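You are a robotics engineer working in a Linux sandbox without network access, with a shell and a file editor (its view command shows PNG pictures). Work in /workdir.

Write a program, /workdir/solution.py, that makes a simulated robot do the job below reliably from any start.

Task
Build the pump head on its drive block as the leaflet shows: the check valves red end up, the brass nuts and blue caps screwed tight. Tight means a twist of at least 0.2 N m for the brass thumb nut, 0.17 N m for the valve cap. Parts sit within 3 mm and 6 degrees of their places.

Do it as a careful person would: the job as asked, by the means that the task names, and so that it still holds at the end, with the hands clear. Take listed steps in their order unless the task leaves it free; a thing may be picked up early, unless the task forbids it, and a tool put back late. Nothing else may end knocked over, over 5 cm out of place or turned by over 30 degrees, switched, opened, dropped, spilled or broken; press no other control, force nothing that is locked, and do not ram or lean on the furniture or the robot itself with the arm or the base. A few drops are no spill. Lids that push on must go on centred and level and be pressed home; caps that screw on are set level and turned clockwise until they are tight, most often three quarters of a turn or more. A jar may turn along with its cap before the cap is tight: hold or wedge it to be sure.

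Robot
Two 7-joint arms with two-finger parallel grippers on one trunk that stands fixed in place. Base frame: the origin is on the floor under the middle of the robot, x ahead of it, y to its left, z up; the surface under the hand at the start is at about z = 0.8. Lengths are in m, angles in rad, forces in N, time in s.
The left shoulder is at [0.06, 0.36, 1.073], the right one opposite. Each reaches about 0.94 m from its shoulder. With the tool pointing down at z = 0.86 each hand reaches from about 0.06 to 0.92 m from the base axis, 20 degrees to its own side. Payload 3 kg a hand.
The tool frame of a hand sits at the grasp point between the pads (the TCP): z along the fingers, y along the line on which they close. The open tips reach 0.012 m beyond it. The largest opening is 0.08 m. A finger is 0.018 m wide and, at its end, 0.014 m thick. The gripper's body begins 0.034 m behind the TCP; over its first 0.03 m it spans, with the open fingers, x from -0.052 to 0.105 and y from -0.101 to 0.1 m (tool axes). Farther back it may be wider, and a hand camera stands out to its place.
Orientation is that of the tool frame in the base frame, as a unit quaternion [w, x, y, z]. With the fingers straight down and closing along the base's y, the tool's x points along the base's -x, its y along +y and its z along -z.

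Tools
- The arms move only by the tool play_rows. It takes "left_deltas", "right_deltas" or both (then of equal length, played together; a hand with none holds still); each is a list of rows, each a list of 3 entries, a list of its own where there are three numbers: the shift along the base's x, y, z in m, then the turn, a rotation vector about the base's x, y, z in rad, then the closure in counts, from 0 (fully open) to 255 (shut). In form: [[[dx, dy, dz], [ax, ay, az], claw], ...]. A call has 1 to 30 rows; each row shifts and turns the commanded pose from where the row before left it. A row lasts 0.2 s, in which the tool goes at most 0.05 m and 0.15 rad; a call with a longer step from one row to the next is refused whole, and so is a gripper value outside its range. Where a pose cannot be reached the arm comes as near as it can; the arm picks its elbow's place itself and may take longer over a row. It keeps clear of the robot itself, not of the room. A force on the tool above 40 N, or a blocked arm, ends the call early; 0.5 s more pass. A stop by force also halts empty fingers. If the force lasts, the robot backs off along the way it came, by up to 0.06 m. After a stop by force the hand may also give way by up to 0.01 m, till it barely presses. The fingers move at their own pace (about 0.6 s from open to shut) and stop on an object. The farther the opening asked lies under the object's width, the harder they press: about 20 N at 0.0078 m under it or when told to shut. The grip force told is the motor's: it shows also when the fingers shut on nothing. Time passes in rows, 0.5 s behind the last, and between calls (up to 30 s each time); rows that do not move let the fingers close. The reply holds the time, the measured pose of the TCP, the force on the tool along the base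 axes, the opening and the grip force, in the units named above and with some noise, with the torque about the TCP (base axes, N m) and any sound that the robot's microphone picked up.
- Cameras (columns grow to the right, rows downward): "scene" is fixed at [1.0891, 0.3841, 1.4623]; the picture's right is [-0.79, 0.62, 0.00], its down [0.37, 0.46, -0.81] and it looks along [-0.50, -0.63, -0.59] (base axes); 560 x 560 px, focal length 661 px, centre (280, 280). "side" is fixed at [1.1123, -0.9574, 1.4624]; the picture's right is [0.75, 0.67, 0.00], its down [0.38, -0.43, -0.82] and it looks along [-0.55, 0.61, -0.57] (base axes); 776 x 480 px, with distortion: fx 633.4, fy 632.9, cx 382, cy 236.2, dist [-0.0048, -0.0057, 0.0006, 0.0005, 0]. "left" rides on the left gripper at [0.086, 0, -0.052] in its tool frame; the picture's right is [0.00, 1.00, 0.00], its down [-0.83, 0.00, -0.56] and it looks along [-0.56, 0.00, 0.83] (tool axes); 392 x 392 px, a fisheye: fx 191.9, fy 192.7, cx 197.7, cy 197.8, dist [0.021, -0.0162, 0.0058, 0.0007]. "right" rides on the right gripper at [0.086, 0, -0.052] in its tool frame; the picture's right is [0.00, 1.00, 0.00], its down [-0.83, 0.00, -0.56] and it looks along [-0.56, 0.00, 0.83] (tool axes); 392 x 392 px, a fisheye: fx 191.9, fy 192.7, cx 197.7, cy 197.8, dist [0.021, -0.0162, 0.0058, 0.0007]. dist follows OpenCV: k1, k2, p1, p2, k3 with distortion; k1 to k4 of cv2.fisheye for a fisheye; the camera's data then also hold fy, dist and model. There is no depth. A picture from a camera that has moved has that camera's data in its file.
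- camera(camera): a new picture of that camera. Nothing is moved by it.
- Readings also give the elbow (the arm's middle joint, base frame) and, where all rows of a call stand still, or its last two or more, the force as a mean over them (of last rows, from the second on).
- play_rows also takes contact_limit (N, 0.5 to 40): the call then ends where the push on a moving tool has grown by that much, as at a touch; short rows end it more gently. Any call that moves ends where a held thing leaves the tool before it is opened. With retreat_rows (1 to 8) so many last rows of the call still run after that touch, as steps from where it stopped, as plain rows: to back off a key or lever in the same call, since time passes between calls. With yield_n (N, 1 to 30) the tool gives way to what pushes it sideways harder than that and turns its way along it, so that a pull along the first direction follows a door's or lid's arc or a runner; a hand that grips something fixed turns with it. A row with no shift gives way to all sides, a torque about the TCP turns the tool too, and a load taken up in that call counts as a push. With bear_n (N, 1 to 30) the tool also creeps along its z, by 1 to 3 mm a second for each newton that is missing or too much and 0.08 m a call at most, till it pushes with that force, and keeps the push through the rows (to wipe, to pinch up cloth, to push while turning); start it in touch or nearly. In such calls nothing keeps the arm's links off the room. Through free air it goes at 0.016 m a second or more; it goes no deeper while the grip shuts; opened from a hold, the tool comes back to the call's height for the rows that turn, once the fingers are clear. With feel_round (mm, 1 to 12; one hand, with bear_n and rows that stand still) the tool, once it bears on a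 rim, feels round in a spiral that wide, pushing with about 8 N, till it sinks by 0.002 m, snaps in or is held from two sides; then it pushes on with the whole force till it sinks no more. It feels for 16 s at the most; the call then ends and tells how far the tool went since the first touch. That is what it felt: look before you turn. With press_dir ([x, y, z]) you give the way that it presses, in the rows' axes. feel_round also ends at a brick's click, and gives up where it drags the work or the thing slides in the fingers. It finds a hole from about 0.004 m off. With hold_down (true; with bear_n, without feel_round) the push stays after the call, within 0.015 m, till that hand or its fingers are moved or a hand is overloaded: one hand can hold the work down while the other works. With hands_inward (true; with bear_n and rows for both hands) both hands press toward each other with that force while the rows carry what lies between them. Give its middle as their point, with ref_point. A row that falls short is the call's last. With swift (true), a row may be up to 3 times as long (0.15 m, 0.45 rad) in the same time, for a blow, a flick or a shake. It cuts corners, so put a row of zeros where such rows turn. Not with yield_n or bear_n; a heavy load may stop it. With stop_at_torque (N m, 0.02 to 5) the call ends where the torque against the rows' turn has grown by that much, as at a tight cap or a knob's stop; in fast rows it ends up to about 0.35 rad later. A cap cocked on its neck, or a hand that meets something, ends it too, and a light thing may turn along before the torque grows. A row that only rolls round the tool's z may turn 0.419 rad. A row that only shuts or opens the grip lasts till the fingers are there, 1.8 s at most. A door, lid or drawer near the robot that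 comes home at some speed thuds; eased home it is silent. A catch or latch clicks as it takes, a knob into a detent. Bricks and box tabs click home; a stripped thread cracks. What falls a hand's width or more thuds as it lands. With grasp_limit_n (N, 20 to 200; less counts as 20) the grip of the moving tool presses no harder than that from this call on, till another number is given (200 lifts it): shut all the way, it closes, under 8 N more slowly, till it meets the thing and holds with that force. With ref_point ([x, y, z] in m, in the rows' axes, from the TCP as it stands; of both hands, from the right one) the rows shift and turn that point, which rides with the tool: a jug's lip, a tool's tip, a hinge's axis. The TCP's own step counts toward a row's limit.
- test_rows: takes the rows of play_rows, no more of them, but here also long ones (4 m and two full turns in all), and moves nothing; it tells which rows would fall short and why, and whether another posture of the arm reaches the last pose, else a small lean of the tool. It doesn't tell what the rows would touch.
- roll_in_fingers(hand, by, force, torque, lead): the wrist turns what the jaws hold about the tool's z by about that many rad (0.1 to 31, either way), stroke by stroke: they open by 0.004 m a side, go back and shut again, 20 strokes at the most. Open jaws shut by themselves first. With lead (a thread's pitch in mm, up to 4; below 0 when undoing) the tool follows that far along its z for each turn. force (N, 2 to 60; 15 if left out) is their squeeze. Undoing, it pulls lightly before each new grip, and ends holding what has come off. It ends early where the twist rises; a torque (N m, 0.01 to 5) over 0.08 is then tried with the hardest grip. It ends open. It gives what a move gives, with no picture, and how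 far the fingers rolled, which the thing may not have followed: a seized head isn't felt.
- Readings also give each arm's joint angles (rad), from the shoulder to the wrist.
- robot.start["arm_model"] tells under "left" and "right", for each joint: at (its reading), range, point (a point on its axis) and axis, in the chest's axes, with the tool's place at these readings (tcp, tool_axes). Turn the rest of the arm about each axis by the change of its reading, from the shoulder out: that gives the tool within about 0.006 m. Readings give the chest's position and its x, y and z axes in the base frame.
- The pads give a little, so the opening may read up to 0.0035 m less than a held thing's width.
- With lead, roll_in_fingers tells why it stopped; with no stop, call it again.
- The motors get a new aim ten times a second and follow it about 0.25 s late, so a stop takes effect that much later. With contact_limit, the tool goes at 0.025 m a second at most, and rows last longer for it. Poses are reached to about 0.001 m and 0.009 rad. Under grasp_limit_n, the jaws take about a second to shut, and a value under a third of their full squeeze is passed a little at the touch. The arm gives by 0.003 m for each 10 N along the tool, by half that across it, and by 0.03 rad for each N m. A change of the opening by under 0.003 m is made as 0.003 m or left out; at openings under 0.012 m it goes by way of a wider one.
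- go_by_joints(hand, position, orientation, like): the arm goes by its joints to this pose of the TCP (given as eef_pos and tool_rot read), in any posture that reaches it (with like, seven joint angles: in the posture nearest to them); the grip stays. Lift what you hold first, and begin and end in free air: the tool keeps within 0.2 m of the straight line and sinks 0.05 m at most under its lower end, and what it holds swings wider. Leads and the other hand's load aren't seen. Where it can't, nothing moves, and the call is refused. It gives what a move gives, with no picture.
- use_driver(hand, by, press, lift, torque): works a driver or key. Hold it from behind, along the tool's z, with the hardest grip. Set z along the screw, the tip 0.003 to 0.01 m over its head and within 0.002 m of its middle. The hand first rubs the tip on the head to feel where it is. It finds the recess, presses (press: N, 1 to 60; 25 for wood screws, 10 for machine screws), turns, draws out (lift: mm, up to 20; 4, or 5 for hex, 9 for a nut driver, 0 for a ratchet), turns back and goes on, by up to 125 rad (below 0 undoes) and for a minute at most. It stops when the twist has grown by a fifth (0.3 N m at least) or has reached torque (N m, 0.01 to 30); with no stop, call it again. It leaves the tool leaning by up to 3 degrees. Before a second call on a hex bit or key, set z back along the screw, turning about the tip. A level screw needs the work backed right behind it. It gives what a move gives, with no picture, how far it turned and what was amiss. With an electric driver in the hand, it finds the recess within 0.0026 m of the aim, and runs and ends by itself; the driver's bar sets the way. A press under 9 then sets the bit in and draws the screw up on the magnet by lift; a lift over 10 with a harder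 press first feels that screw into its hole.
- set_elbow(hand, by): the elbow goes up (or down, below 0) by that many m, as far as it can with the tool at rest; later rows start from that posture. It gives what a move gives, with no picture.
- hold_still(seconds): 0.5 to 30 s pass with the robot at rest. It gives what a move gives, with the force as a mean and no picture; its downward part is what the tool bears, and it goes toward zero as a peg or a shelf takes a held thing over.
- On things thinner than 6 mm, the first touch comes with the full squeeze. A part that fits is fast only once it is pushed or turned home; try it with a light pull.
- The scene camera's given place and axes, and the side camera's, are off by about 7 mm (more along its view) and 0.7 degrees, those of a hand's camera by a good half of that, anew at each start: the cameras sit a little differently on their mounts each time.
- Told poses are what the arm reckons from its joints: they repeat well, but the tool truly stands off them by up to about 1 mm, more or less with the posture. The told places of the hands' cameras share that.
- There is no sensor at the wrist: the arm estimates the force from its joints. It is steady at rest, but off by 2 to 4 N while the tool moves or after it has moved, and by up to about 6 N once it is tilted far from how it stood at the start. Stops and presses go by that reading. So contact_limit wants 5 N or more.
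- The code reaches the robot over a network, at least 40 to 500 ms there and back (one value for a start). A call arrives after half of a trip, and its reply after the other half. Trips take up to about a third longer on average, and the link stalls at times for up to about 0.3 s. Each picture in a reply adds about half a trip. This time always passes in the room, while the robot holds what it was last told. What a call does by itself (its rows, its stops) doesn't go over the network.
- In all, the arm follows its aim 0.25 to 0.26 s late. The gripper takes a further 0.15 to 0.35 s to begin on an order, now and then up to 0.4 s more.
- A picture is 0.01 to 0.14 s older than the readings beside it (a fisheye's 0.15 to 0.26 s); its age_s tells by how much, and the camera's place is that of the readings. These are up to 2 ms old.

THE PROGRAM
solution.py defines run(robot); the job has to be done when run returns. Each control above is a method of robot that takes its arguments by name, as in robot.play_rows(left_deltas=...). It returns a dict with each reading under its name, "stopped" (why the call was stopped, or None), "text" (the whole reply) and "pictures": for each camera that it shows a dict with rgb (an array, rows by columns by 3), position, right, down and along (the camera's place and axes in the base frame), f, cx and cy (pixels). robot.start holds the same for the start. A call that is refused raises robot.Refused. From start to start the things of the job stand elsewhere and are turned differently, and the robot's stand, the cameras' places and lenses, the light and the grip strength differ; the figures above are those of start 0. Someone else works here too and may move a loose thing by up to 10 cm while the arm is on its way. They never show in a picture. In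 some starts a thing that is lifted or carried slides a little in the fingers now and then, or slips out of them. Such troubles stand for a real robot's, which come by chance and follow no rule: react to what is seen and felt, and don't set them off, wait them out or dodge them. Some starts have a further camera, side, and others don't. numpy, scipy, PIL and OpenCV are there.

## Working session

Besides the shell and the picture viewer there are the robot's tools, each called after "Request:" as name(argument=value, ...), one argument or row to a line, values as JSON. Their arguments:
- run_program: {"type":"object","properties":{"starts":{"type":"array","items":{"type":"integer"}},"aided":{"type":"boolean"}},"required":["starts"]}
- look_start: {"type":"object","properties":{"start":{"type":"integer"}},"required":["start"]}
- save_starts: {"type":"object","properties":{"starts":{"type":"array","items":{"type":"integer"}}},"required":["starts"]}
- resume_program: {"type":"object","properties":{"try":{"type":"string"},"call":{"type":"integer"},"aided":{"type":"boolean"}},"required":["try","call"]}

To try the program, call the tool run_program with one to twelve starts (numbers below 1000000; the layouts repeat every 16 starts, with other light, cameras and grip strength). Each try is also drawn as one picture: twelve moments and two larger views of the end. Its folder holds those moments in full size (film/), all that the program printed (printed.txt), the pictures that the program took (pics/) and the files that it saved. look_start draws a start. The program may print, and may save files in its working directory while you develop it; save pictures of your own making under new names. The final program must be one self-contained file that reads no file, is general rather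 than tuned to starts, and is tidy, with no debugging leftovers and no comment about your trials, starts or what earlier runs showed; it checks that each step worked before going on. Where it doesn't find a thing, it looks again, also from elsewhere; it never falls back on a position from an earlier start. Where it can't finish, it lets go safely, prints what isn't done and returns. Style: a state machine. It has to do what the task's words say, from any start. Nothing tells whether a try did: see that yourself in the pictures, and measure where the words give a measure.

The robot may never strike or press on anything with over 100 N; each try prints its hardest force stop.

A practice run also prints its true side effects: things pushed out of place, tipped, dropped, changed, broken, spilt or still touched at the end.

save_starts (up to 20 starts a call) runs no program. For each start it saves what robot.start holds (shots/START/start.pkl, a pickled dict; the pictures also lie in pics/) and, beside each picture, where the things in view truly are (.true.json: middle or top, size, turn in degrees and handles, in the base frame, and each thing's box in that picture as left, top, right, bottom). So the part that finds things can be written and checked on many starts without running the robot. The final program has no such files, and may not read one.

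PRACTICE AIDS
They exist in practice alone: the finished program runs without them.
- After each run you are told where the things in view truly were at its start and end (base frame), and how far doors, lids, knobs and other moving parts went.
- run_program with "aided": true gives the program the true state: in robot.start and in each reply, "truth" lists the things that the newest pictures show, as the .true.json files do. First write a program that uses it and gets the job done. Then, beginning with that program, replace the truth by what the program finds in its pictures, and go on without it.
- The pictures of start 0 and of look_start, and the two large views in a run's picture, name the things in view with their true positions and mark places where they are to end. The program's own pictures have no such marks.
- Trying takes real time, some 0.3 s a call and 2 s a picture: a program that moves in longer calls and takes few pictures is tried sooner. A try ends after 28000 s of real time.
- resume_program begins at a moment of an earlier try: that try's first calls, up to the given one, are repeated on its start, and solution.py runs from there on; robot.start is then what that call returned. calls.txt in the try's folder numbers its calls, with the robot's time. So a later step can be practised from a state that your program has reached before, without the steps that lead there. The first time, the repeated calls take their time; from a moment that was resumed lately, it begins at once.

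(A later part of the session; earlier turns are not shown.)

```bash
cd /workdir; cat src/40_arm.py
```

```text
# ---------------------------------------------------------------------------- the arms

FULL_OPENING = 0.08
UPPER_ARM, FOREARM, ELBOW_SET = 0.3266, 0.3928, 0.0825
WRIST_BACK, WRIST_ASIDE = 0.207, 0.088
LINK_RADIUS, ELBOW_RADIUS = 0.058, 0.093
HAND_BOXES = [(np.array(low), np.array(high)) for low, high in (
    ((-0.023, -0.102, -0.055), (0.023, 0.102, -0.034)),  # palm
    ((-0.032, -0.102, -0.155), (0.032, 0.102, -0.055)),  # body
    ((-0.053, -0.019, -0.083), (-0.03, 0.019, -0.045)),  # box at the back
    ((0.068, -0.016, -0.083), (0.106, 0.016, -0.046)),  # camera
    ((0.03, -0.008, -0.1), (0.07, 0.008, -0.068)))]  # camera stalk
CARRY_HEIGHT = BENCH + 0.06
HIGH = BENCH + 0.34
SIDE_LIMIT = 0.76  # how far to either side the arms may go, clear of what stands beside the bench
STIFFNESS = 3300  # N for each m that the arm gives along the tool


def pose_of(stance):
    """The tool's pose for a stance: x, y, z, the heading of its camera side, lean and roll.

    The fingers lean toward the camera side, about the line on which they close.
    """
    (x, y, z), (ch, cl, cr), (sh, sl, sr) = stance[:3], map(math.cos, stance[3:]), map(math.sin, stance[3:])
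    return np.array([[ch * cl, ch * sl * sr + sh * cr, ch * sl * cr - sh * sr, x],
                     [sh * cl, sh * sl * sr - ch * cr, sh * sl * cr + ch * sr, y],
                     [sl, -cl * sr, -cl * cr, z],
                     [0, 0, 0, 1]])


def stance_of(pose):
    yaw, pitch, roll = Rotation.from_matrix(pose[:3, :3]).as_euler("ZYX")
    return np.append(pose[:3, 3], [yaw, -pitch, wrap(roll - math.pi)])


def stance_at(point, yaw, lean=0.0, roll=0.0):
    return np.append(point, [yaw, lean, roll])


def stance_with_eye(eye, yaw, lean):
    return stance_at(eye - apply(pose_of(stance_at((0, 0, 0), yaw, lean)), CAMERA_AT), yaw, lean)


def raised(stance, by):
    return stance + [0, 0, by, 0, 0, 0]


def backed(stance, by):
    """The stance drawn back along the fingers."""
    return np.append(apply(pose_of(stance), (0, 0, -by)), stance[3:])


def between(a, b, shift=0.04, turn=0.14):
    """Evenly spaced stances from just after a up to b."""
    yaw, lean, roll = np.abs(b - a)[3:]
    count = max(1, math.ceil(norm(b[:3] - a[:3]) / shift), math.ceil(math.hypot(yaw + roll, lean) / turn))
    return [a + (b - a) * (i + 1) / count for i in range(count)]


def stretches(way):
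    """A way cut into pieces, in none of which the tool turns far."""
    turned = np.cumsum(norm(np.diff(way, axis=0, prepend=way[:1])[:, 3:]))
    count = max(1, math.ceil(turned[-1] / 1.6))
    pieces = np.split(way, np.searchsorted(turned, np.arange(1, count) * turned[-1] / count) + 1)
    return [list(piece) for piece in pieces]


@functools.lru_cache(maxsize=50)
def hand_corners(opening):
    return np.vstack([grid_of(*zip(low, high)) for low, high in HAND_BOXES + finger_boxes(opening)])


def hand_floor(stance, opening):
    """The height of the hand's lowest point."""
    return apply(pose_of(stance), hand_corners(opening))[:, 2].min()


def box_gap(points, low, high):
    beyond = np.maximum(low - points, points - high)
    return norm(np.maximum(beyond, 0)) + np.minimum(beyond.max(-1), 0)


def line_gap(points, a, b):
    along = np.clip((points - a) @ (b - a) / ((b - a) @ (b - a)), 0, 1)
    return norm(points - a - along[:, None] * (b - a))


class Arm:
    """One arm: its reach, its room to move, its moves, its grip and its camera."""

    def __init__(self, robot, side, readings):
        self.robot, self.side, self.readings = robot, side, readings
        model = robot.start["arm_model"][side]
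        self.shoulder = np.add(robot.start["chest position"], model["point"][0])
        self.outward = math.copysign(1, self.shoulder[1])
        sign = math.copysign(1, np.dot(model["axis"][6], model["tool_axes"][2]))
        self.roll_range = sorted(sign * limit for limit in model["range"][6])
        self.mount = Mount()
        self.aim = self.pose
        self.claw = 0
        self.held, self.hold = None, None

    # Readings

    def reading(self, name):
        return self.readings[f"{self.side}_{name}"]

    @property
    def pose(self):
        turn = Rotation.from_quat(np.roll(self.reading("tool_rot"), -1))
        return frame(self.reading("eef_pos"), turn.as_rotvec())

    @property
    def stance(self):
        return stance_of(self.aim)

    @property
    def opening(self):
        return self.reading("grip_width")

    @property
    def grips(self):
        """Whether the fingers press on something between them."""
        return self.opening > 0.002 and self.reading("gripper_force") > 5

    @property
    def force(self):
        return np.array(self.reading("force"))

    @property
    def push(self):
        """The force with which the tool bears down."""
        return self.force[2]

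    def call(self, control, **arguments):
        reply = getattr(self.robot, control)(**arguments)
        self.readings.update(reply)
        if self.held:
            self.held.pose = self.pose @ self.hold
            if not self.grips:
                raise Trouble(f"the {self.held.shape.name} has left the fingers")
        return reply

    def look(self):
        picture = self.call("camera", camera=self.side)["pictures"][self.side]
        return View(picture, self.mount, self.pose, self.opening, self.held)

    def viewpoint(self, target, cloud, yaw, lean, slant, distance, yaw_cost=0.5):
        """The clear stance nearest to a wish: to see `target` from so far, at such a slant."""
        grid = grid_of(yaw + np.arange(-12, 12) * math.tau / 24, {lean, -0.25, 0.0, 0.3, 0.6},
                       {slant, -0.6, -0.3, 0.0, 0.3, 0.6, 0.9}, distance * np.array([1, 1.2, 1.5, 1.9, 2.4]))
        off_centre = grid[:, 2] + grid[:, 1] - CAMERA_SLANT
        grid = grid[(off_centre > -0.68) & (off_centre < 0.35)]
        cost = np.abs(grid - [yaw, lean, slant, distance]) @ [yaw_cost, 1.0, 1.0, 1.5 / distance]
        for yaw, lean, slant, distance in grid[np.argsort(cost)]:
            eye = target + distance * (math.sin(slant) * heading(yaw) + math.cos(slant) * UP)
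            if norm(eye - self.shoulder) < 1.0:
                stance = stance_with_eye(eye, yaw, lean)
                if self.can_take(stance, cloud, 0.085):
                    return stance
        return None

    # Reach and room

    def posture(self, pose):
        """Wrist, elbow, stretch to spare and the wrist's angle to spare, with the elbow up."""
        axis = pose[:3, 2]
        hub = pose[:3, 3] - WRIST_BACK * axis
        inward = back = unit(self.shoulder - hub)
        for _ in range(3):
            aside = back + 0.6 * inward
            aside = unit(aside - (aside @ axis) * axis)
            wrist = hub + WRIST_ASIDE * aside
            span = math.dist(wrist, self.shoulder)
            ahead = (wrist - self.shoulder) / span
            above = unit(UP - ahead[2] * ahead)
            out = (span ** 2 + UPPER_ARM ** 2 - FOREARM ** 2) / (2 * span)
            elbow = self.shoulder + out * ahead + math.sqrt(max(UPPER_ARM ** 2 - out ** 2, 0)) * above
            back = unit(elbow + ELBOW_SET * above - wrist)
        low, high = self.roll_range
        roll = math.atan2(-aside @ pose[:3, 1], aside @ pose[:3, 0])
        under = unit(back[2] * back - UP)
        bend = axis @ under + 0.7 * (axis @ np.cross(back, under)) ** 2  # below 0 the wrist would flip
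        return (wrist, elbow, min(UPPER_ARM + FOREARM - span, span - 0.24),
                min((high - low) / 2 - abs(wrap(roll - (high + low) / 2)), bend + 0.24))

    def easy_yaw(self, point):
        """The heading of the camera side with which the wrist is in the middle of its range."""
        return bearing(point, self.shoulder) - sum(self.roll_range) / 2

    def turn_to(self, yaw):
        """How far the upright tool has to turn to a heading, the way round that the wrist allows."""
        easy = self.easy_yaw(self.stance[:3])
        return wrap(yaw - easy) - wrap(self.stance[3] - easy)

    def spare_reach(self, stance):
        """How much farther the arm could stretch here; below 0 where it can't take the stance."""
        _, _, stretch, angle = self.posture(pose_of(stance))
        return stretch if angle > 0.12 else -1.0

    def room(self, stance, cloud, opening, load=True):
        """The least gap from the arm (and its load) to a cloud of points."""
        pose = pose_of(stance)
        low, high = np.array(HAND_BOXES + finger_boxes(opening)).transpose(1, 0, 2)
        local = (cloud - pose[:3, 3]) @ pose[:3, :3]
        local = local[box_gap(local, low.min(0), high.max(0)) < (0.07 if self.held else 0.02)]
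        gaps = [box_gap(local[:, None], low, high).min(initial=0.02),
                SIDE_LIMIT - np.abs(apply(pose, hand_corners(opening))[:, 1]).max()]
        if self.held and load:
            shape, inside = self.held.shape, apply(inverse(self.hold), local)
            gaps.append(box_gap(inside, shape.low, shape.high).min(initial=0.03) - 0.01)
        wrist, elbow, _, _ = self.posture(pose)
        tall = cloud[cloud[:, 2] > min(wrist[2], pose[2, 3] - 0.15 * pose[2, 2]) - 0.1]
        cheek = wrist - self.outward * 0.09 * unit(np.cross(pose[:3, 2], wrist - pose[:3, 3]))
        for a, b in ((apply(pose, (0, 0, -0.15)), apply(pose, (0, 0, -0.24))),
                     (wrist, cheek), (cheek, elbow), ((wrist + elbow) / 2, elbow)):
            gaps.append(line_gap(tall, a, b).min(initial=SIDE_LIMIT - abs(b[1])) - LINK_RADIUS)
        across = 0.05 * unit(np.cross(UP, elbow - self.shoulder))
        for a, b in ((elbow - across, elbow + across), (self.shoulder + 0.12 * UP, elbow)):
            gaps.append(line_gap(tall, a, b).min(initial=SIDE_LIMIT - abs(b[1])) - ELBOW_RADIUS)
        return min(gaps)

    def is_clear(self, stance, cloud, gap, over_bench=0.011):
        return (hand_floor(stance, self.opening) > BENCH + over_bench
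                and self.room(stance, cloud, self.opening) > gap)

    def can_take(self, stance, cloud, over_bench=0.012):
        return self.spare_reach(stance) > 0.004 and self.is_clear(stance, cloud, 0.012, over_bench)

    def holding(self, part, hold, width):
        """A stand-in for this arm with a part in its fingers, to plan with."""
        arm = copy.copy(self)
        arm.readings = {**self.readings, f"{self.side}_grip_width": width}
        arm.held, arm.hold = part, hold
        return arm

    def lowest_point(self, stance):
        """The height of the finger tips, or of the load's underside."""
        tips = stance[2] - 0.015
        if not self.held:
            return tips
        return min(tips, apply(pose_of(stance) @ self.hold, self.held.shape.cloud)[:, 2].min())

    # Moves

    def rows(self, stances):
        poses = [self.aim] + [pose_of(stance) for stance in stances]
        return {f"{self.side}_deltas": [
            [(b[:3, 3] - a[:3, 3]).tolist(), turn_between(a, b).tolist(), self.claw]
            for a, b in zip(poses, poses[1:])]}

    def play(self, stances, **options):
        """Plays rows through the stances.  Returns why the robot stopped early, or None."""
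        for first in range(0, len(stances), 30):
            batch = stances[first:first + 30]
            reply = self.call("play_rows", **self.rows(batch), **options)
            if reply["stopped"] or "out of reach" in reply["text"]:
                self.aim = self.pose
                return reply["stopped"] or "out of reach"
            self.aim = pose_of(batch[-1])
        return None

    def glide(self, stances):
        """Goes through stances in free air, and comes to rest at the last."""
        for _ in range(3):
            stop = self.play(stances + stances[-1:] * 2)
            if stop:
                raise Trouble(f"the {self.side} arm did not get through ({stop})")
            if norm(self.pose[:3, 3] - stances[-1][:3]) < 0.002:
                return
            self.aim = self.pose
            stances = self.line_to(stances[-1])
        raise Trouble(f"the {self.side} arm fell short")

    def line_to(self, goal, step=0.02):
        start = self.stance
        return between(start, np.append(goal[:3], start[3:] + wrap(goal[3:] - start[3:])), step)

    def lifted(self, stance, height):
        """The stance raised to carry its load over the bench, and on to a height if in reach."""
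        stance = raised(stance, max(0.0, CARRY_HEIGHT - self.lowest_point(stance)))
        while stance[2] < height and self.spare_reach(raised(stance, 0.01)) > 0.002:
            stance = raised(stance, 0.01)
        return stance

    def routes(self, start, goal):
        """Ways to a goal, the plainest first: up, across (perhaps by a further point) and down."""
        turn = wrap(goal[3] - start[3])
        middle = (start[:2] + goal[:2]) / 2
        inward = unit(self.shoulder[:2] - middle)
        detours = [middle + inward * a + inward[::-1] * [b, -b] for a, b in (
            (0, 0), (0.1, 0), (-0.1, 0), (0.1, 0.15), (0.1, -0.15), (-0.15, 0.15), (-0.15, -0.15))]
        for height in BENCH + np.array([0, 0.1, 0.13, 0.16, 0.2, 0.25, 0.3, 0.35, 0.4]):
            ends = [(self.lifted(start, height), self.lifted(end, height), end) for end in (
                goal + [0, 0, 0, start[3] + by - goal[3], 0, 0]
                for by in (turn, turn - math.copysign(math.tau, turn)))]
            yield from ends
            if height > BENCH + 0.15:
                for (first, last, end), detour, share in itertools.product(ends, detours, (1, 0, 0.5)):
                    turned = (first + share * (last - first))[3:]
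                    yield first, np.concatenate([detour, [height], turned]), last, end

    def clear_ways(self, start, goal, cloud, most=None):
        """The routes to a goal that are within reach and clear of the cloud, row by row."""
        for first, *further, end in itertools.islice(self.routes(start, goal), most):
            legs = zip([first] + further, further)
            across = [first] + [s for a, b in legs for s in between(a, b, 0.02, 0.1)]
            upward = between(start, first, 0.02)[1:] + between(across[-1], end, 0.02)
            if (all(self.spare_reach(s) > 0.001 for s in across + upward)
                    and all(self.is_clear(s, cloud, 0.01) for s in across)
                    and all(self.room(s, cloud, self.opening, False) > 0 for s in upward)):
                corners, way = [start, first] + further + [end], []
                for a, b in zip(corners, corners[1:]):
                    if norm(b - a) > 1e-4:
                        brisk = norm((b - a)[:2]) > 1e-4 and not self.held
                        way += between(a, b, 0.04 if brisk else 0.024) + [b]
                yield way or [end]

    def go_toward(self, goal, cloud, whatever=False):
        """Follows a clear way to a stance, till the shoulder turns over.  Tells whether there was one."""
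        for way in itertools.islice(self.clear_ways(self.stance, goal, cloud), 12):
            if "every row is in reach" in self.robot.test_rows(**self.rows(thinned(np.array(way), 30)))["text"]:
                for stretch in stretches(way):
                    self.glide(stretch)
                    self.lift_elbow()
                    if self.is_wound and not whatever:
                        break
                return True
        return False

    def try_travel(self, goal, cloud):
        """Goes to a stance by a clear way.  Tells whether there was one."""
        for _ in range(2):
            if self.is_wound:
                self.unwind(cloud)
            if not self.go_toward(goal, cloud):
                return False
            if not self.is_wound:
                return True
        return False

    def lift_elbow(self):
        """Brings the elbow back up where it has swung aside.  The lower it is, the more that matters."""
        highest = self.posture(self.pose)[1][2]
        sag = highest - self.reading("elbow")[2]
        if sag > (0.03 if highest > BENCH + 0.44 else 0.009):
            self.call("set_elbow", hand=self.side, by=float(sag))

    @property
    def is_wound(self):
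        """Whether the shoulder has turned over, which keeps the elbow from rising."""
        return abs(self.reading("joint angles")[2]) > 1.6

    def unwind(self, cloud):
        """Turns the shoulder back, high up where the upper arm stands upright."""
        point = self.shoulder + 0.57 * heading(-0.2 * self.outward) + 0.1 * UP
        rest = stance_at(point, self.easy_yaw(point))
        for stance in (self.lifted(self.stance, rest[2]), rest):
            self.go_toward(stance, cloud, True)
        if norm(self.stance[:3] - point) > 0.02:
            raise Trouble(f"the {self.side} arm has no way to unwind")
        first, _, third, *others = self.reading("joint angles")
        self.call("go_by_joints", hand=self.side, position=self.reading("eef_pos"),
                  orientation=self.reading("tool_rot"), like=[first + third, 0.0, 0.0, *others])
        self.aim = self.pose

    def travel(self, goal, cloud):
        if not self.try_travel(goal, cloud):
            raise Trouble(f"the {self.side} arm has no clear way")

    def settle(self, goal):
        """Trims the pose in free air.  The arm ignores tiny steps, so each goes by a small hop."""
        target = pose_of(goal)
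        self.play(self.line_to(goal))
        for _ in range(3):
            miss, twist = self.pose[:3, 3] - goal[:3], turn_between(target, self.pose)
            if norm(miss * [1, 1, 0.4]) < 0.0005 and norm(twist * [0.5, 0.5, 1]) < 0.004:
                return
            self.aim = nudged(target, 0.7 * miss, 0.7 * twist)
            self.play([goal + [0, 0, 0.003, 0.02, 0, 0], goal])

    def feel_toward(self, goal, step=0.004, limit=7):
        """Goes straight to a stance close by, till it touches.  Returns how far it fell short."""
        short = norm(self.pose[:3, 3] - goal[:3])
        for attempt in range(4):
            stop = self.play(self.line_to(goal, step), contact_limit=limit)
            before, short = short, norm(self.pose[:3, 3] - goal[:3])
            if not stop or short < 0.0015 or (attempt and short > before - 0.001):
                break
            step = 0.002
        return short

    def feel_round(self):
        """Bears down lightly and feels for the hole under the load."""
        stop = self.play([self.stance] * 3, bear_n=8, press_dir=[0, 0, -1], feel_round=3)
        self.aim = self.pose if stop else nudged(self.pose, -UP * max(0.0, self.push) / STIFFNESS)

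    def press(self, force):
        """Goes down step by step till it bears with about that force, giving way to the side."""
        unloaded = self.force
        for _ in range(10):
            missing = min(force - self.push, 12)
            if missing < 2.5:
                return
            aside = 0.6 * (self.force - unloaded)[:2] * (self.push > 5)
            if self.play([self.stance + np.array([*aside, -missing, 0, 0, 0]) / STIFFNESS]):
                break
        raise Trouble(f"the {self.side} hand could not press as it should")

    def rise(self, by):
        self.glide(between(self.stance, raised(self.stance, by), 0.015))

    def roll_by(self, angle, lift=0.0, step=0.35, **options):
        """Turns the upright tool on the spot.  Tells whether a twist stopped it."""
        stop = self.play(between(self.stance, self.stance + [0, 0, lift, angle, 0, 0], turn=step), **options)
        if stop and "torque" not in stop:
            raise Trouble(f"the {self.side} wrist did not get round ({stop})")
        return bool(stop)

    def roll_to(self, goal):
        """Turns the empty hand on the spot and then shifts it a little, to a stance."""
        self.roll_by(self.turn_to(goal[3]))
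        if norm(self.pose[:3, 3] - self.aim[:3, 3]) > 0.0012:
            self.aim = self.pose
        self.play(self.line_to(goal, 0.01))

    def open_to(self, opening):
        self.claw = int(np.clip(round(255 * (1 - opening / FULL_OPENING)), 0, 255))
        self.play([self.stance])

    def open_wide(self, cloud):
        """Opens the fingers all the way, at a height where they have the room."""
        if self.claw:
            by = next((by for by in np.arange(0, 0.2, 0.01)
                       if self.room(raised(self.stance, by), cloud, FULL_OPENING) > 0.005), 0.2)
            if by:
                self.rise(by)
            self.open_to(FULL_OPENING)

    def take(self, part, hold):
        self.held, self.hold, part.held = part, hold, True

    def give_up(self):
        """Notes that the load is no longer carried."""
        if self.held:
            self.held.held, self.held = False, None

    def release(self, opening):
        self.give_up()
        self.open_to(opening)
```

```bash
cd /workdir; cat src/50_plan.py; sed -n 1,200p src/60_job.py
```

```text
# ---------------------------------------------------------------------------- planning

# How each kind of part is gripped and fitted, in the leaflet's order.  `width` lies between the
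# pads and `grip` is the height of the grasp point over the part's foot.  The finger tips can
# press on it at the height `top`, standing `tips` apart.  `places` lie along the block, on the
# `base` part.  The foot meets the base at the height `entry`, slides in as far as `stop` and
# ends at `seat`; a threaded part gets there along its `pitch`, and has to take a `twist`.
Fitting = namedtuple("Fitting", "shape width grip top tips places base entry stop seat pitch twist",
                     defaults=(0, 0))
BORES, STUDS = (-BORE_X, BORE_X), (-STUD_X, STUD_X)
FITTINGS = (
    Fitting(PISTON, 0.0138, 0.037, 0.066, 0.0, BORES, BLOCK, 0.05, 0.036, 0.026),
    Fitting(PLATE, 0.032, 0.022, 0.018, 0.013, (0,), BLOCK, 0.105, 0.0525, 0.05),
    Fitting(SEAL, 0.0138, 0.0138, 0.0088, 0.008, BORES, PLATE, 0.092, 0.069, 0.068),
    Fitting(HEAD, 0.032, 0.022, 0.028, 0.013, (0,), BLOCK, 0.105, 0.068, 0.068),
    Fitting(NUT, 0.0256, 0.016, 0.017, 0.016, STUDS, BLOCK, 0.105, 0.1018, 0.096, 0.001, 0.2),
    Fitting(VALVE, 0.0098, 0.026, 0.024, 0.0, BORES, HEAD, 0.11, 0.098, 0.096),
    Fitting(CAP, 0.0226, 0.024, 0.026, 0.013, BORES, HEAD, 0.12, 0.1084, 0.104, 0.0015, 0.17),
    Fitting(LINK, 0.063, 0.025, 0.0248, 0.055, (0,), HEAD, 0.13, 0.127, 0.122))
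# From what tilt off a resting pose, and from what height, a part that is let go settles in it.
LEEWAY = {PISTON: (0.16, 0.002), PLATE: (0.6, 0.042), SEAL: (0.6, 0.01), HEAD: (0.6, 0.032),
          NUT: (0.4, 0.008), VALVE: (0.2, 0.003), CAP: (0.35, 0.004), LINK: (0.09, 0.002)}
LEANS = (0.0, 0.2, -0.2, 0.35, -0.35, 0.48, -0.48, -0.53, 0.58, -0.58, 0.7, 0.8, 0.9)
OFF_CENTRE = {PLATE: (0, 0.008, 0.02, 0.035), HEAD: (0, 0.006, 0.012)}  # where else pads may take them
MOST_LEAN = 1.42
LEANING = tuple((lean, 0.0) for lean in LEANS)
SLANTS = tuple(itertools.product(LEANS, (0.0, 0.12, -0.12, 0.24, -0.24)))
PLUMB, NEAR_PLUMB = ((0.0, 0.0),), ((0.0, 0.0), (0.2, 0.0), (-0.2, 0.0))
ALL_ROUND = np.arange(24) * math.tau / 24
PLAY = 0.017  # how much wider than a part the fingers open
SNUG_PLAY = 0.007
PAD = 0.007  # how far beyond the grasp point the pads take hold
TIPS = 0.012  # how far the finger tips reach beyond it
SKIM = 0.0018  # how close the hand may come to what a part rests on
PLUG_WIDTH, PORT_WIDTH, ROD_WIDTH = 0.013, 0.0158, 0.005
PINCH_OPENING = 0.05
OUTERMOST = 0.9  # how far to the side the leaflet's middle may be slid
STROKE = 3.0  # the most that the wrist turns in one go

# How to go about a grasp: the gap to keep from things, how much wider than the part to open, how
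# far beside the pads' middle the part may lie, and whether they may close on it at any angle.
Manner = namedtuple("Manner", "gap play offsets skew")
ROOMY = Manner(0.003, PLAY, (0,), False)
SNUG = Manner(0.0008, SNUG_PLAY, (0, 0.003, -0.003, 0.006, -0.006), False)
SKEW = Manner(0.0015, SNUG_PLAY, (0, 0.004, -0.004), True)
Grasp = namedtuple("Grasp", "cost arm stance hold width opening skew")
Spot = namedtuple("Spot", "pose stance")  # where a part comes to rest, and where the hand lets go


def near(cloud, point, distance):
    return cloud[norm(cloud[:, :2] - point[:2]) < distance]


def turns_of(part):
    """The turns about its axis that leave a part looking the same."""
    if abs(part.pose[2, 2]) < 0.99:
        return np.zeros(1)
    return ALL_ROUND if part.shape.is_round else np.array([0, math.pi])


def no_worse(part):
    """The tilts at which a part may be laid down, the most upright first."""
    return [tilt for tilt in (0.0, LYING, OVERTURNED) if tilt < part.tilt + 0.4]


def over_floor(stance, opening, floor=BENCH):
    """The stance, raised if the hand would otherwise touch the floor."""
    return raised(stance, max(0.0, floor + SKIM - hand_floor(stance, opening)))


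def handles(fitting, tilt):
    """Where a part can be gripped squarely: the pads' middle, the line on which they close, and the width."""
    shape, width, level = fitting.shape, fitting.width, fitting.grip - PAD
    lines = heading(ALL_ROUND)
    if shape is LINK:
        yield from (((0, 0, z), line, width) for z in (level, level + 0.004) for line in lines[::12])
        yield from (((x, 0, level), line, PLUG_WIDTH) for x in BORES for line in lines)
        return
    if shape is HEAD and tilt > 0.6:
        yield from (((x, 0, 0.0415), line, PORT_WIDTH) for x in BORES for line in lines[::12])
    across = [(shape.height - level if tilt > 2.8 else level, width)]
    if shape is PISTON and tilt > 0.6:
        across += [(0.012, width), (0.056, ROD_WIDTH)]
    length = shape.height if shape.is_round else shape.solids[0].high[2]
    for x in {sign * x for x in OFF_CENTRE.get(shape, [0]) for sign in BOTH}:
        yield from (((x, 0, z), line, wide) for z, wide in across
                    for line in (lines if shape.is_round else lines[6::12]))
        yield from (((x, 0, length / 2), sign * UP, length) for sign in BOTH)


def skew_handles(part):
    """The like for pads that close on a part at any angle, and turn it as they do."""
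    for line in heading(ALL_ROUND) @ part.pose[:3, :3]:
        width = np.ptp(part.shape.cloud @ line)
        if width < FULL_OPENING - SNUG_PLAY:
            yield part.shape.middle, line, width


def grasps(arm, part, fitting, slants, manner=ROOMY):
    """The ways in which an arm can reach for a part and grip it, the plainest first.

    Where the pads do not meet the part squarely, they turn it as they close.
    """
    easy, floor, lying = arm.easy_yaw(part.middle), part.floor, abs(part.pose[2, 2]) < 0.8
    offsets = [0] if part.shape in OFF_CENTRE else manner.offsets
    most_slope = 0.45 if part.leans and not part.shape.is_round else 0.132
    options = []
    for point, line, width in skew_handles(part) if manner.skew else handles(fitting, part.tilt):
        line = part.pose[:3, :3] @ line
        if abs(line[2]) < most_slope:
            yaw = math.atan2(line[1], line[0]) + math.pi / 2
            cost = 15 * math.dist(point, (0, 0, fitting.grip - PAD)) + 0.08 * abs(wrap(yaw - easy))
            for (lean, roll), offset, share in itertools.product(
                    slants, offsets, (0, 0.6) if abs(line[2]) > 0.132 else (0,)):
                roll -= share * line[2]
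                options.append((cost + 15 * abs(offset) + max(lean, -1.5 * lean) + 5 * abs(roll + line[2]),
                                tuple(point), tuple(line), offset, yaw, lean, roll, width))
    for cost, point, line, offset, yaw, lean, roll, width in sorted(options):
        point = apply(part.pose, point) + offset * heading(yaw)
        opening = min(width + manner.play, FULL_OPENING)
        stance = over_floor(backed(stance_at(point, yaw, lean, roll), PAD), opening, floor)
        tool = pose_of(stance)
        tips = apply(tool, [(x, 0, TIPS) for x in (-0.009, 0.009)])[:, 2].min()
        if tips < (point[2] - 0.002 if lying else floor + part.shape.height - 0.004):
            tool = nudged(tool, turn=np.cross(tool[:3, 1], line), about=apply(tool, (0, 0, PAD)))
            yield Grasp(cost, arm, stance, inverse(tool) @ part.pose, width, opening, manner.skew)


def is_free(grasp, cloud, gap):
    """Whether the arm can come down into a grasp, with so much to spare."""
    arm, stance = grasp.arm, grasp.stance
    if arm.spare_reach(stance) < gap or arm.spare_reach(raised(stance, 0.07)) < gap:
        return False
    cloud = cloud[cloud[:, 2] > hand_floor(stance, grasp.opening) - SKIM + 0.0005]
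    return all(arm.room(raised(stance, by), cloud, grasp.opening, False) > gap
               for by in (0, 0.02, 0.04, 0.06))


def way_to_lay(shape, grasp, tilt, care=1.0):
    """How to tip a gripped part and let it go on the bench, for it to settle at a tilt.

    Only the share `care` of the part's leeway is used.  Returns a Spot, or None.
    """
    tool = pose_of(grasp.stance)
    part = Thing(shape, tool @ grasp.hold)
    hinges = [unit(np.cross(UP, part.pose[:3, 2]))]
    if part.tilt > 2.8:
        hinges = [sign * (tool[:3, 1] if shape.is_round else part.pose[:3, 0]) for sign in BOTH]
    slack, fall = care * np.array(LEEWAY[shape])
    whole = tilt - part.tilt
    angles = whole - math.copysign(1, whole) * np.linspace(0, min(slack, abs(whole)), 12)
    turns = Rotation.from_rotvec([angle * hinge for angle in angles for hinge in hinges])
    ups = turns.inv().apply(UP).T
    lowest = (part.cloud() @ ups).min(0)
    drops = lowest + SKIM - (apply(tool, hand_corners(grasp.opening)) @ ups).min(0)
    for best in np.flatnonzero((drops < fall) & (tool[:3, 2] @ ups < -math.cos(MOST_LEAN)))[:1]:
        move = nudged(np.eye(4), turn=turns[best].as_rotvec(), about=part.middle * [1, 1, 0])
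        move[2, 3] = BENCH + max(drops[best], 0.0) - lowest[best]
        return Spot(Thing(shape, move @ part.pose).resting(tilt).pose, stance_of(move @ tool))
    return None


def placings(arm, part, hold, cloud, opening, rise, yaw, gap=0.002):
    """The turns about its axis in which a held part can be put at its pose, those near `yaw` first."""
    stances = {turn: stance_of(part.pose @ upright(0, 0, 0, turn) @ inverse(hold)) for turn in turns_of(part)}
    for turn in sorted(stances, key=lambda t: abs(wrap(stances[t][3] - yaw))):
        way = [raised(stances[turn], by) for by in (0, rise / 3, rise)]
        if (all(arm.spare_reach(stance) > gap for stance in way)
                and all(arm.room(stance, cloud, opening, False) > gap for stance in way)):
            yield turn


def side_gap(shape, pose, cloud):
    """The room around a shape that rests on the bench."""
    into = inverse(upright(*pose[:3, 3], yaw_of(pose)))
    own = apply(into @ pose, shape.cloud)[:, :2]
    return box_gap(apply(into, cloud)[:, :2], own.min(0), own.max(0)).min(initial=1.0)


def free_spots(part, builder, cloud, room):
    """Poses on the bench to which a part can be shifted and turned, in the builder's reach.

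    The nearest come first, as far as they have `room` around them.
    """
    spots = grid_of(np.arange(0.44, 0.84, 0.02), np.arange(-0.6, 0.61, 0.02), [part.middle[2]])
    away = norm((spots - builder.shoulder)[:, :2])
    spots = spots[(away > 0.42) & (away < 0.77)]
    gaps = KDTree(cloud[:, :2]).query(spots[:, :2])[0]
    order = np.argsort(norm(spots - part.middle) + 2 * np.maximum(room - gaps, 0))
    count = {1: 12, 2: 6}.get(len(turns_of(part)), 1)
    turns = [(-1) ** k * ((k + 1) // 2) * math.pi / 6 for k in range(count)]
    for spot in spots[order][gaps[order] > 0.04]:
        for turn in turns:
            pose = nudged(part.pose, spot - part.middle, turn * UP, part.middle)
            if side_gap(part.shape, pose, near(cloud, spot, 0.15)) > 0.025:
                yield pose


def clear_sector(arm, stance, sink, cloud, opening):
    """The headings between which the hand can turn on the spot while it sinks by so much."""
    def clear(yaw):
        turned = stance_at(stance[:3], yaw)
        return all(arm.spare_reach(s) > 0.001 and arm.room(s, cloud, opening, False) > 0.0015
                   for s in (turned, raised(turned, -sink)))

    low, high = ([stance[3], *itertools.takewhile(clear, stance[3] + sign * ALL_ROUND[1:])][-1]
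                 for sign in BOTH)
    easy = stance[3] + wrap(arm.easy_yaw(stance[:3]) - stance[3])
    middle = min(max(easy, low + STROKE / 2), high - STROKE / 2)
    return max(low, middle - STROKE / 2), min(high, middle + STROKE / 2)


def touching(arm, point):
    """The least leaning stance in which the shut finger tips touch a point from above."""
    outward = bearing(arm.shoulder, point)
    for lean in np.arange(0.3, 0.91, 0.05):
        stance = stance_at(point - 0.002 * heading(outward) + 0.015 * UP, outward, lean)
        if min(arm.spare_reach(raised(stance, by)) for by in (-0.004, 0.06)) > 0.002:
            return stance
    return None


def drag_way(arm, part, cloud):
    """The stances that draw a part toward the arm by its top, so that nothing is in the way."""
    body = part.shape.solids[0]
    points = apply(part.pose @ body.place, body.cloud())
    top = np.append(points.mean(0)[:2], points[:, 2].max())
    inward = bearing(top, arm.shoulder)
    for length, beyond, turn in grid_of((0.09, 0.07, 0.05), (0.008, 0), (0, 0.3, -0.3, 0.6, -0.6)):
        shifts = np.linspace(0, length, 10)[:, None] * heading(inward + turn)
        way = [touching(arm, top - beyond * heading(inward) + shift) for shift in shifts]
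        if all(stance is not None and arm.room(stance, cloud, 0.0) > 0.004
               and side_gap(part.shape, nudged(part.pose, shift), cloud) > 0.012
               for stance, shift in zip(way, shifts)):
            return way
    raise Trouble(f"the {part.shape.name} cannot be drawn nearer")


def leaflet_track(home, offset):
    """The leaflet's pose when slid outward by so much: square to the bench, along its near edge."""
    share = min(1.0, offset / 0.2)
    askew = wrap(2 * yaw_of(home) - math.pi) / 2
    return nudged(home, (-0.05 * share, math.copysign(offset, home[1, 3]), 0), -share * askew * UP)


def leaflet_way(arm, leaflet, home, offset, cloud):
    """The stances in which a hand that pinches the leaflet's inner edge slides it to an offset."""
    sheet = LEAFLET.solids[0]
    inner = -math.copysign(1, home[1, 0] * home[1, 3])
    offsets = np.linspace(abs(leaflet.pose[1, 3] - home[1, 3]), min(offset, OUTERMOST - abs(home[1, 3])), 21)
    poses = [leaflet.pose] + [leaflet_track(home, by) for by in offsets[1:]]
    for slant, up, flip in grid_of((0.35, 0.5, 0.15), (-0.02, 0.01, -0.05, 0.04, 0.07), (1, -1)):
        fingers, closing = np.array([-inner * math.cos(slant), -math.sin(slant), 0]), flip * inner * UP
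        pinch = frame((inner * (sheet.high[0] - 0.008), up, sheet.low[2] / 2))
        pinch[:3, :3] = np.column_stack([np.cross(closing, fingers), closing, fingers])
        way = [stance_of(pose @ sheet.place @ pinch) for pose in poses]
        if all(arm.spare_reach(stance) > 0.004 and arm.room(stance, cloud, PINCH_OPENING) > 0.012
               and hand_floor(stance, PINCH_OPENING) > BENCH + 0.012
               for stance in way + [backed(way[0], 0.05), backed(way[-1], 0.05)]):
            return way
    raise Trouble("the leaflet cannot be slid along")

# ---------------------------------------------------------------------------- the job

ON_BLOCK = np.array([0.0006, 0.0006, 0.0004, 0.001, 0.001, 0.007])
SEATED = np.array([0.001, 0.001, 0.003, 0.002, 0.002, 0.01])
IN_HAND = np.array([0.0002, 0.0006, 0.0002, 0.002, 0.004, 0.003])
SLID = np.array([0.0003, 0.0006, 0.002, 0.002, 0.004, 0.003])
SWUNG = np.array([0.0003, 0.0006, 0.002, 0.002, 0.05, 0.003])
BASE_PLAY = 0.0005
OVERHEAD = 0.13
ASIDE = 0.4  # how far the leaflet is slid out of the way
MOST_TRIES, MOST_ROUNDS = 24, 6

# Places of the left camera over the bench (mirrored for the right one), high up and lower down.
HIGH_LOOKS = ((0.45, 0.5, math.pi), (0.45, 0.15, math.pi), (0.72, 0.15, -1.57), (0.72, 0.5, -1.57))
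LOW_LOOKS = ((0.48, 0.1), (0.66, 0.1), (0.85, 0.1), (0.85, 0.33), (0.66, 0.33), (0.48, 0.33),
             (0.52, 0.56), (0.78, 0.56))
# Looks at the block: heading against the way out from the shoulder, lean, slant and distance.
BLOCK_LOOKS = ((-1.57, 0, 0.55, 0.17), (3.14, 0, 0.55, 0.17), (3.14, 0.4, 0, 0.17),
               (3.14, -0.3, 0.8, 0.2), (1.57, 0, 0, 0.14), (1.57, 0, 0.55, 0.17))


def find_slide(shape, hold, down, views):
    """The pose that best explains the views, of a part that may have slid down between the pads.

    A part that is not round may also have swung about them.
    """
    finds = []
    for by, swing in grid_of((0.002, 0.005, 0.008), (0,) if shape.is_round else (-0.12, 0, 0.12)):
        thing = Thing(shape, nudged(hold, by * down, (0, swing, 0), PAD * UP))
        fit([thing], views, SLID if shape.is_round else SWUNG, 4)
        finds.append(Find(support(thing, views), thing))
    return ranked(finds)[0]


class Job:
    """The state machine.  Each state is a method that returns the next state."""

    def __init__(self, robot):
        self.robot = robot
        readings = dict(robot.start)
        self.arms = [Arm(robot, side, readings) for side in ("left", "right")]
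        self.arm = self.builder = None
        self.scene = Scene()
        self.survey_views = []
        self.steps = [(fitting, x) for fitting in FITTINGS for x in fitting.places]
        self.fitting = self.x = self.part = self.grasp = self.spot = self.turn = self.facing = None
        self.origin = self.lost_at = self.leaflet_home = None
        self.offset = np.zeros(3)
        self.gaps, self.failures = [], []
        self.tries = 0

    def run(self):
        state = self.survey
        while state:
            self.scene.least = max(FAINT, SEEN - 0.01 * self.tries)
            try:
                state = state()
            except Exception as trouble:
                note("error", trouble)
                print(f"{state.__name__}: {trouble}")
                self.tries += 1
                state = self.recover
            if state and self.tries > MOST_TRIES:
                state = self.finish

    # Where things belong

    def place_at(self, height, turn=0.0):
        """The pose of the present part over its place, with its foot so high on the block."""
        return nudged(self.scene.block.pose @ upright(self.x, 0, height, turn), self.offset)

    def holding_at(self, pose):
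        return stance_of(pose @ inverse(self.arm.hold))

    def foot_height(self):
        return self.part.pose[2, 3] - self.scene.block.pose[2, 3]

    # Looking

    def nearest_arm(self, point):
        return min(self.arms, key=lambda arm: norm(arm.shoulder - point))

    def use(self, arm):
        """Makes this the working arm, with the other one out of its way."""
        if self.arm not in (arm, None):
            self.park(self.arm)
        self.arm = arm

    def park(self, arm):
        side = math.copysign(0.55, arm.shoulder[1])
        arm.travel(stance_at((0.46, side, HIGH + 0.04), math.pi), self.scene.cloud())

    def look_at(self, target, yaw=None, lean=0.3, slant=0.0, distance=0.24):
        """A view of a point, from as near to the wish as the arm can get; none if it can't."""
        arm, cloud = self.arm, self.scene.cloud()
        wish = (arm.stance[3], lean, slant, distance, 0.1) if yaw is None else (yaw, lean, slant, distance)
        stance = arm.viewpoint(target, cloud, *wish)
        return [arm.look()] if stance is not None and arm.try_travel(stance, cloud) else []

    def views_about(self, stance):
        """Views from both sides of a stance and then from the stance itself, where the arm ends."""
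        arm, cloud = self.arm, self.scene.cloud()
        while not arm.is_clear(stance, cloud, 0.011, 0.012) and stance[2] < HIGH:
            stance = raised(stance, 0.005)
        ahead, aside = heading(stance[3] + np.array([0, math.pi / 2]))
        views = []
        for a, b, c in ((-0.06, 0.04, 0), (-0.06, -0.04, 0), (-0.06, 0, 0.02), (0, 0.06, 0),
                        (0, -0.06, 0), (0.04, 0.04, 0), (0.04, -0.04, 0), (0, 0, 0.05)):
            other = np.append(stance[:3] + a * ahead + b * aside + c * UP, stance[3:])
            if len(views) < 2 and arm.can_take(other, cloud) and arm.try_travel(other, cloud):
                views.append(self.look())
        arm.travel(stance, cloud)
        return views + [self.look()]

    def look(self):
        """A view from where the arm stands, with a check on any load."""
        view = self.arm.look()
        if self.arm.held:
            self.check_hold(view)
        return view

    def has_width(self):
        """Whether the fingers stand as far apart as the planned grasp needs."""
        return self.arm.grips and (self.grasp.skew or abs(self.arm.opening - self.grasp.width) < 0.0035)

    def check_hold(self, view):
        """Makes sure that the part is still in the fingers, and follows it if it has slid."""
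        arm = self.arm
        if not self.has_width():
            raise Trouble(f"the {self.part.shape.name} is not in the fingers")
        views = [view.in_hand()]
        kept = Thing(self.part.shape, arm.hold)
        fit([kept], views, IN_HAND, reach=3)
        note("hold", kept, views)
        merit, slid = find_slide(self.part.shape, arm.hold, -arm.pose[2, :3], views)
        note("slide", merit, slid, kept, views)
        moved = norm(apply(slid.pose, slid.shape.cloud) - kept.cloud()).max()
        if merit < support(kept, views) + 0.1 or moved < 0.0015:
            return kept.pose
        print(f"the {self.part.shape.name} has slid in the fingers")
        arm.hold = slid.pose
        self.part.pose = arm.pose @ arm.hold
        return slid.pose

    def lose(self, thing):
        print(f"the {thing.shape.name} is not where it was")
        self.lost_at = thing.middle
        self.tries += 1
        return self.search

    # Planning

    def ways_to_fit(self, hold, gap=0.002):
        fitting, builder = self.fitting, self.builder
        return placings(builder, Thing(fitting.shape, self.place_at(fitting.stop)), hold,
                        self.scene.cloud(self.part), fitting.width + 0.009, OVERHEAD - fitting.stop,
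                        builder.easy_yaw(self.scene.block.middle), gap)

    @contextlib.contextmanager
    def trying(self, stance):
        """Notes a stance as failed, unless the hand gets through with it."""
        self.failures.append(stance)
        yield
        self.failures.pop()

    def has_failed(self, stance):
        """Whether the hand has already failed to get into much the same stance."""
        return any(norm(stance[:3] - other[:3]) < 0.05 and norm(wrap(stance[3:] - other[3:])) < 0.1
                   for other in self.failures)

    def direct_grasp(self, part, cloud, slants, gap):
        """The plainest grasp from which the builder can fit a standing part, or None."""
        for grasp in grasps(self.builder, part, self.fitting, slants) if part.tilt < 0.05 else ():
            if (grasp.cost < 0.5 and grasp.width == self.fitting.width and not self.has_failed(grasp.stance)
                    and is_free(grasp, cloud, gap) and next(self.ways_to_fit(grasp.hold), None) is not None):
                return grasp
        return None

    def grasps_to_lay(self, arm, part, cloud, tilt, care, manner):
        """The free grasps from which an arm can lay a part on the bench at a tilt."""
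        options = grasps(arm, part, self.fitting, SLANTS if part.tilt < 0.05 else LEANING, manner)
        return (grasp for grasp in options if not self.has_failed(grasp.stance)
                and way_to_lay(part.shape, grasp, tilt, care) and is_free(grasp, cloud, manner.gap))

    def is_handy(self, part, cloud):
        """Whether the builder could fit a part from its pose, or else raise it by a quarter turn."""
        if part.tilt < 0.05:
            return self.direct_grasp(part, cloud, PLUMB, 0.01) is not None
        tilt = LYING if part.tilt > 2.8 else 0.0
        return any(self.grasps_to_lay(self.builder, part, cloud, tilt, 1.0, ROOMY._replace(gap=0.01)))

    def find_spot(self, grasp, tilt, care=1.0):
        """A handy spot of the bench to which a grasp can bring the part, at a tilt; or None."""
        shape, cloud = self.fitting.shape, self.scene.cloud(self.part)
        way = way_to_lay(shape, grasp, tilt, care)
        if way is None:
            return None
        arm, hold = grasp.arm.holding(self.part, grasp.hold, grasp.width), inverse(pose_of(way.stance)) @ way.pose
        room = 0.07 if tilt == 0 and abs(way.stance[4]) < 0.6 else 0.12
```

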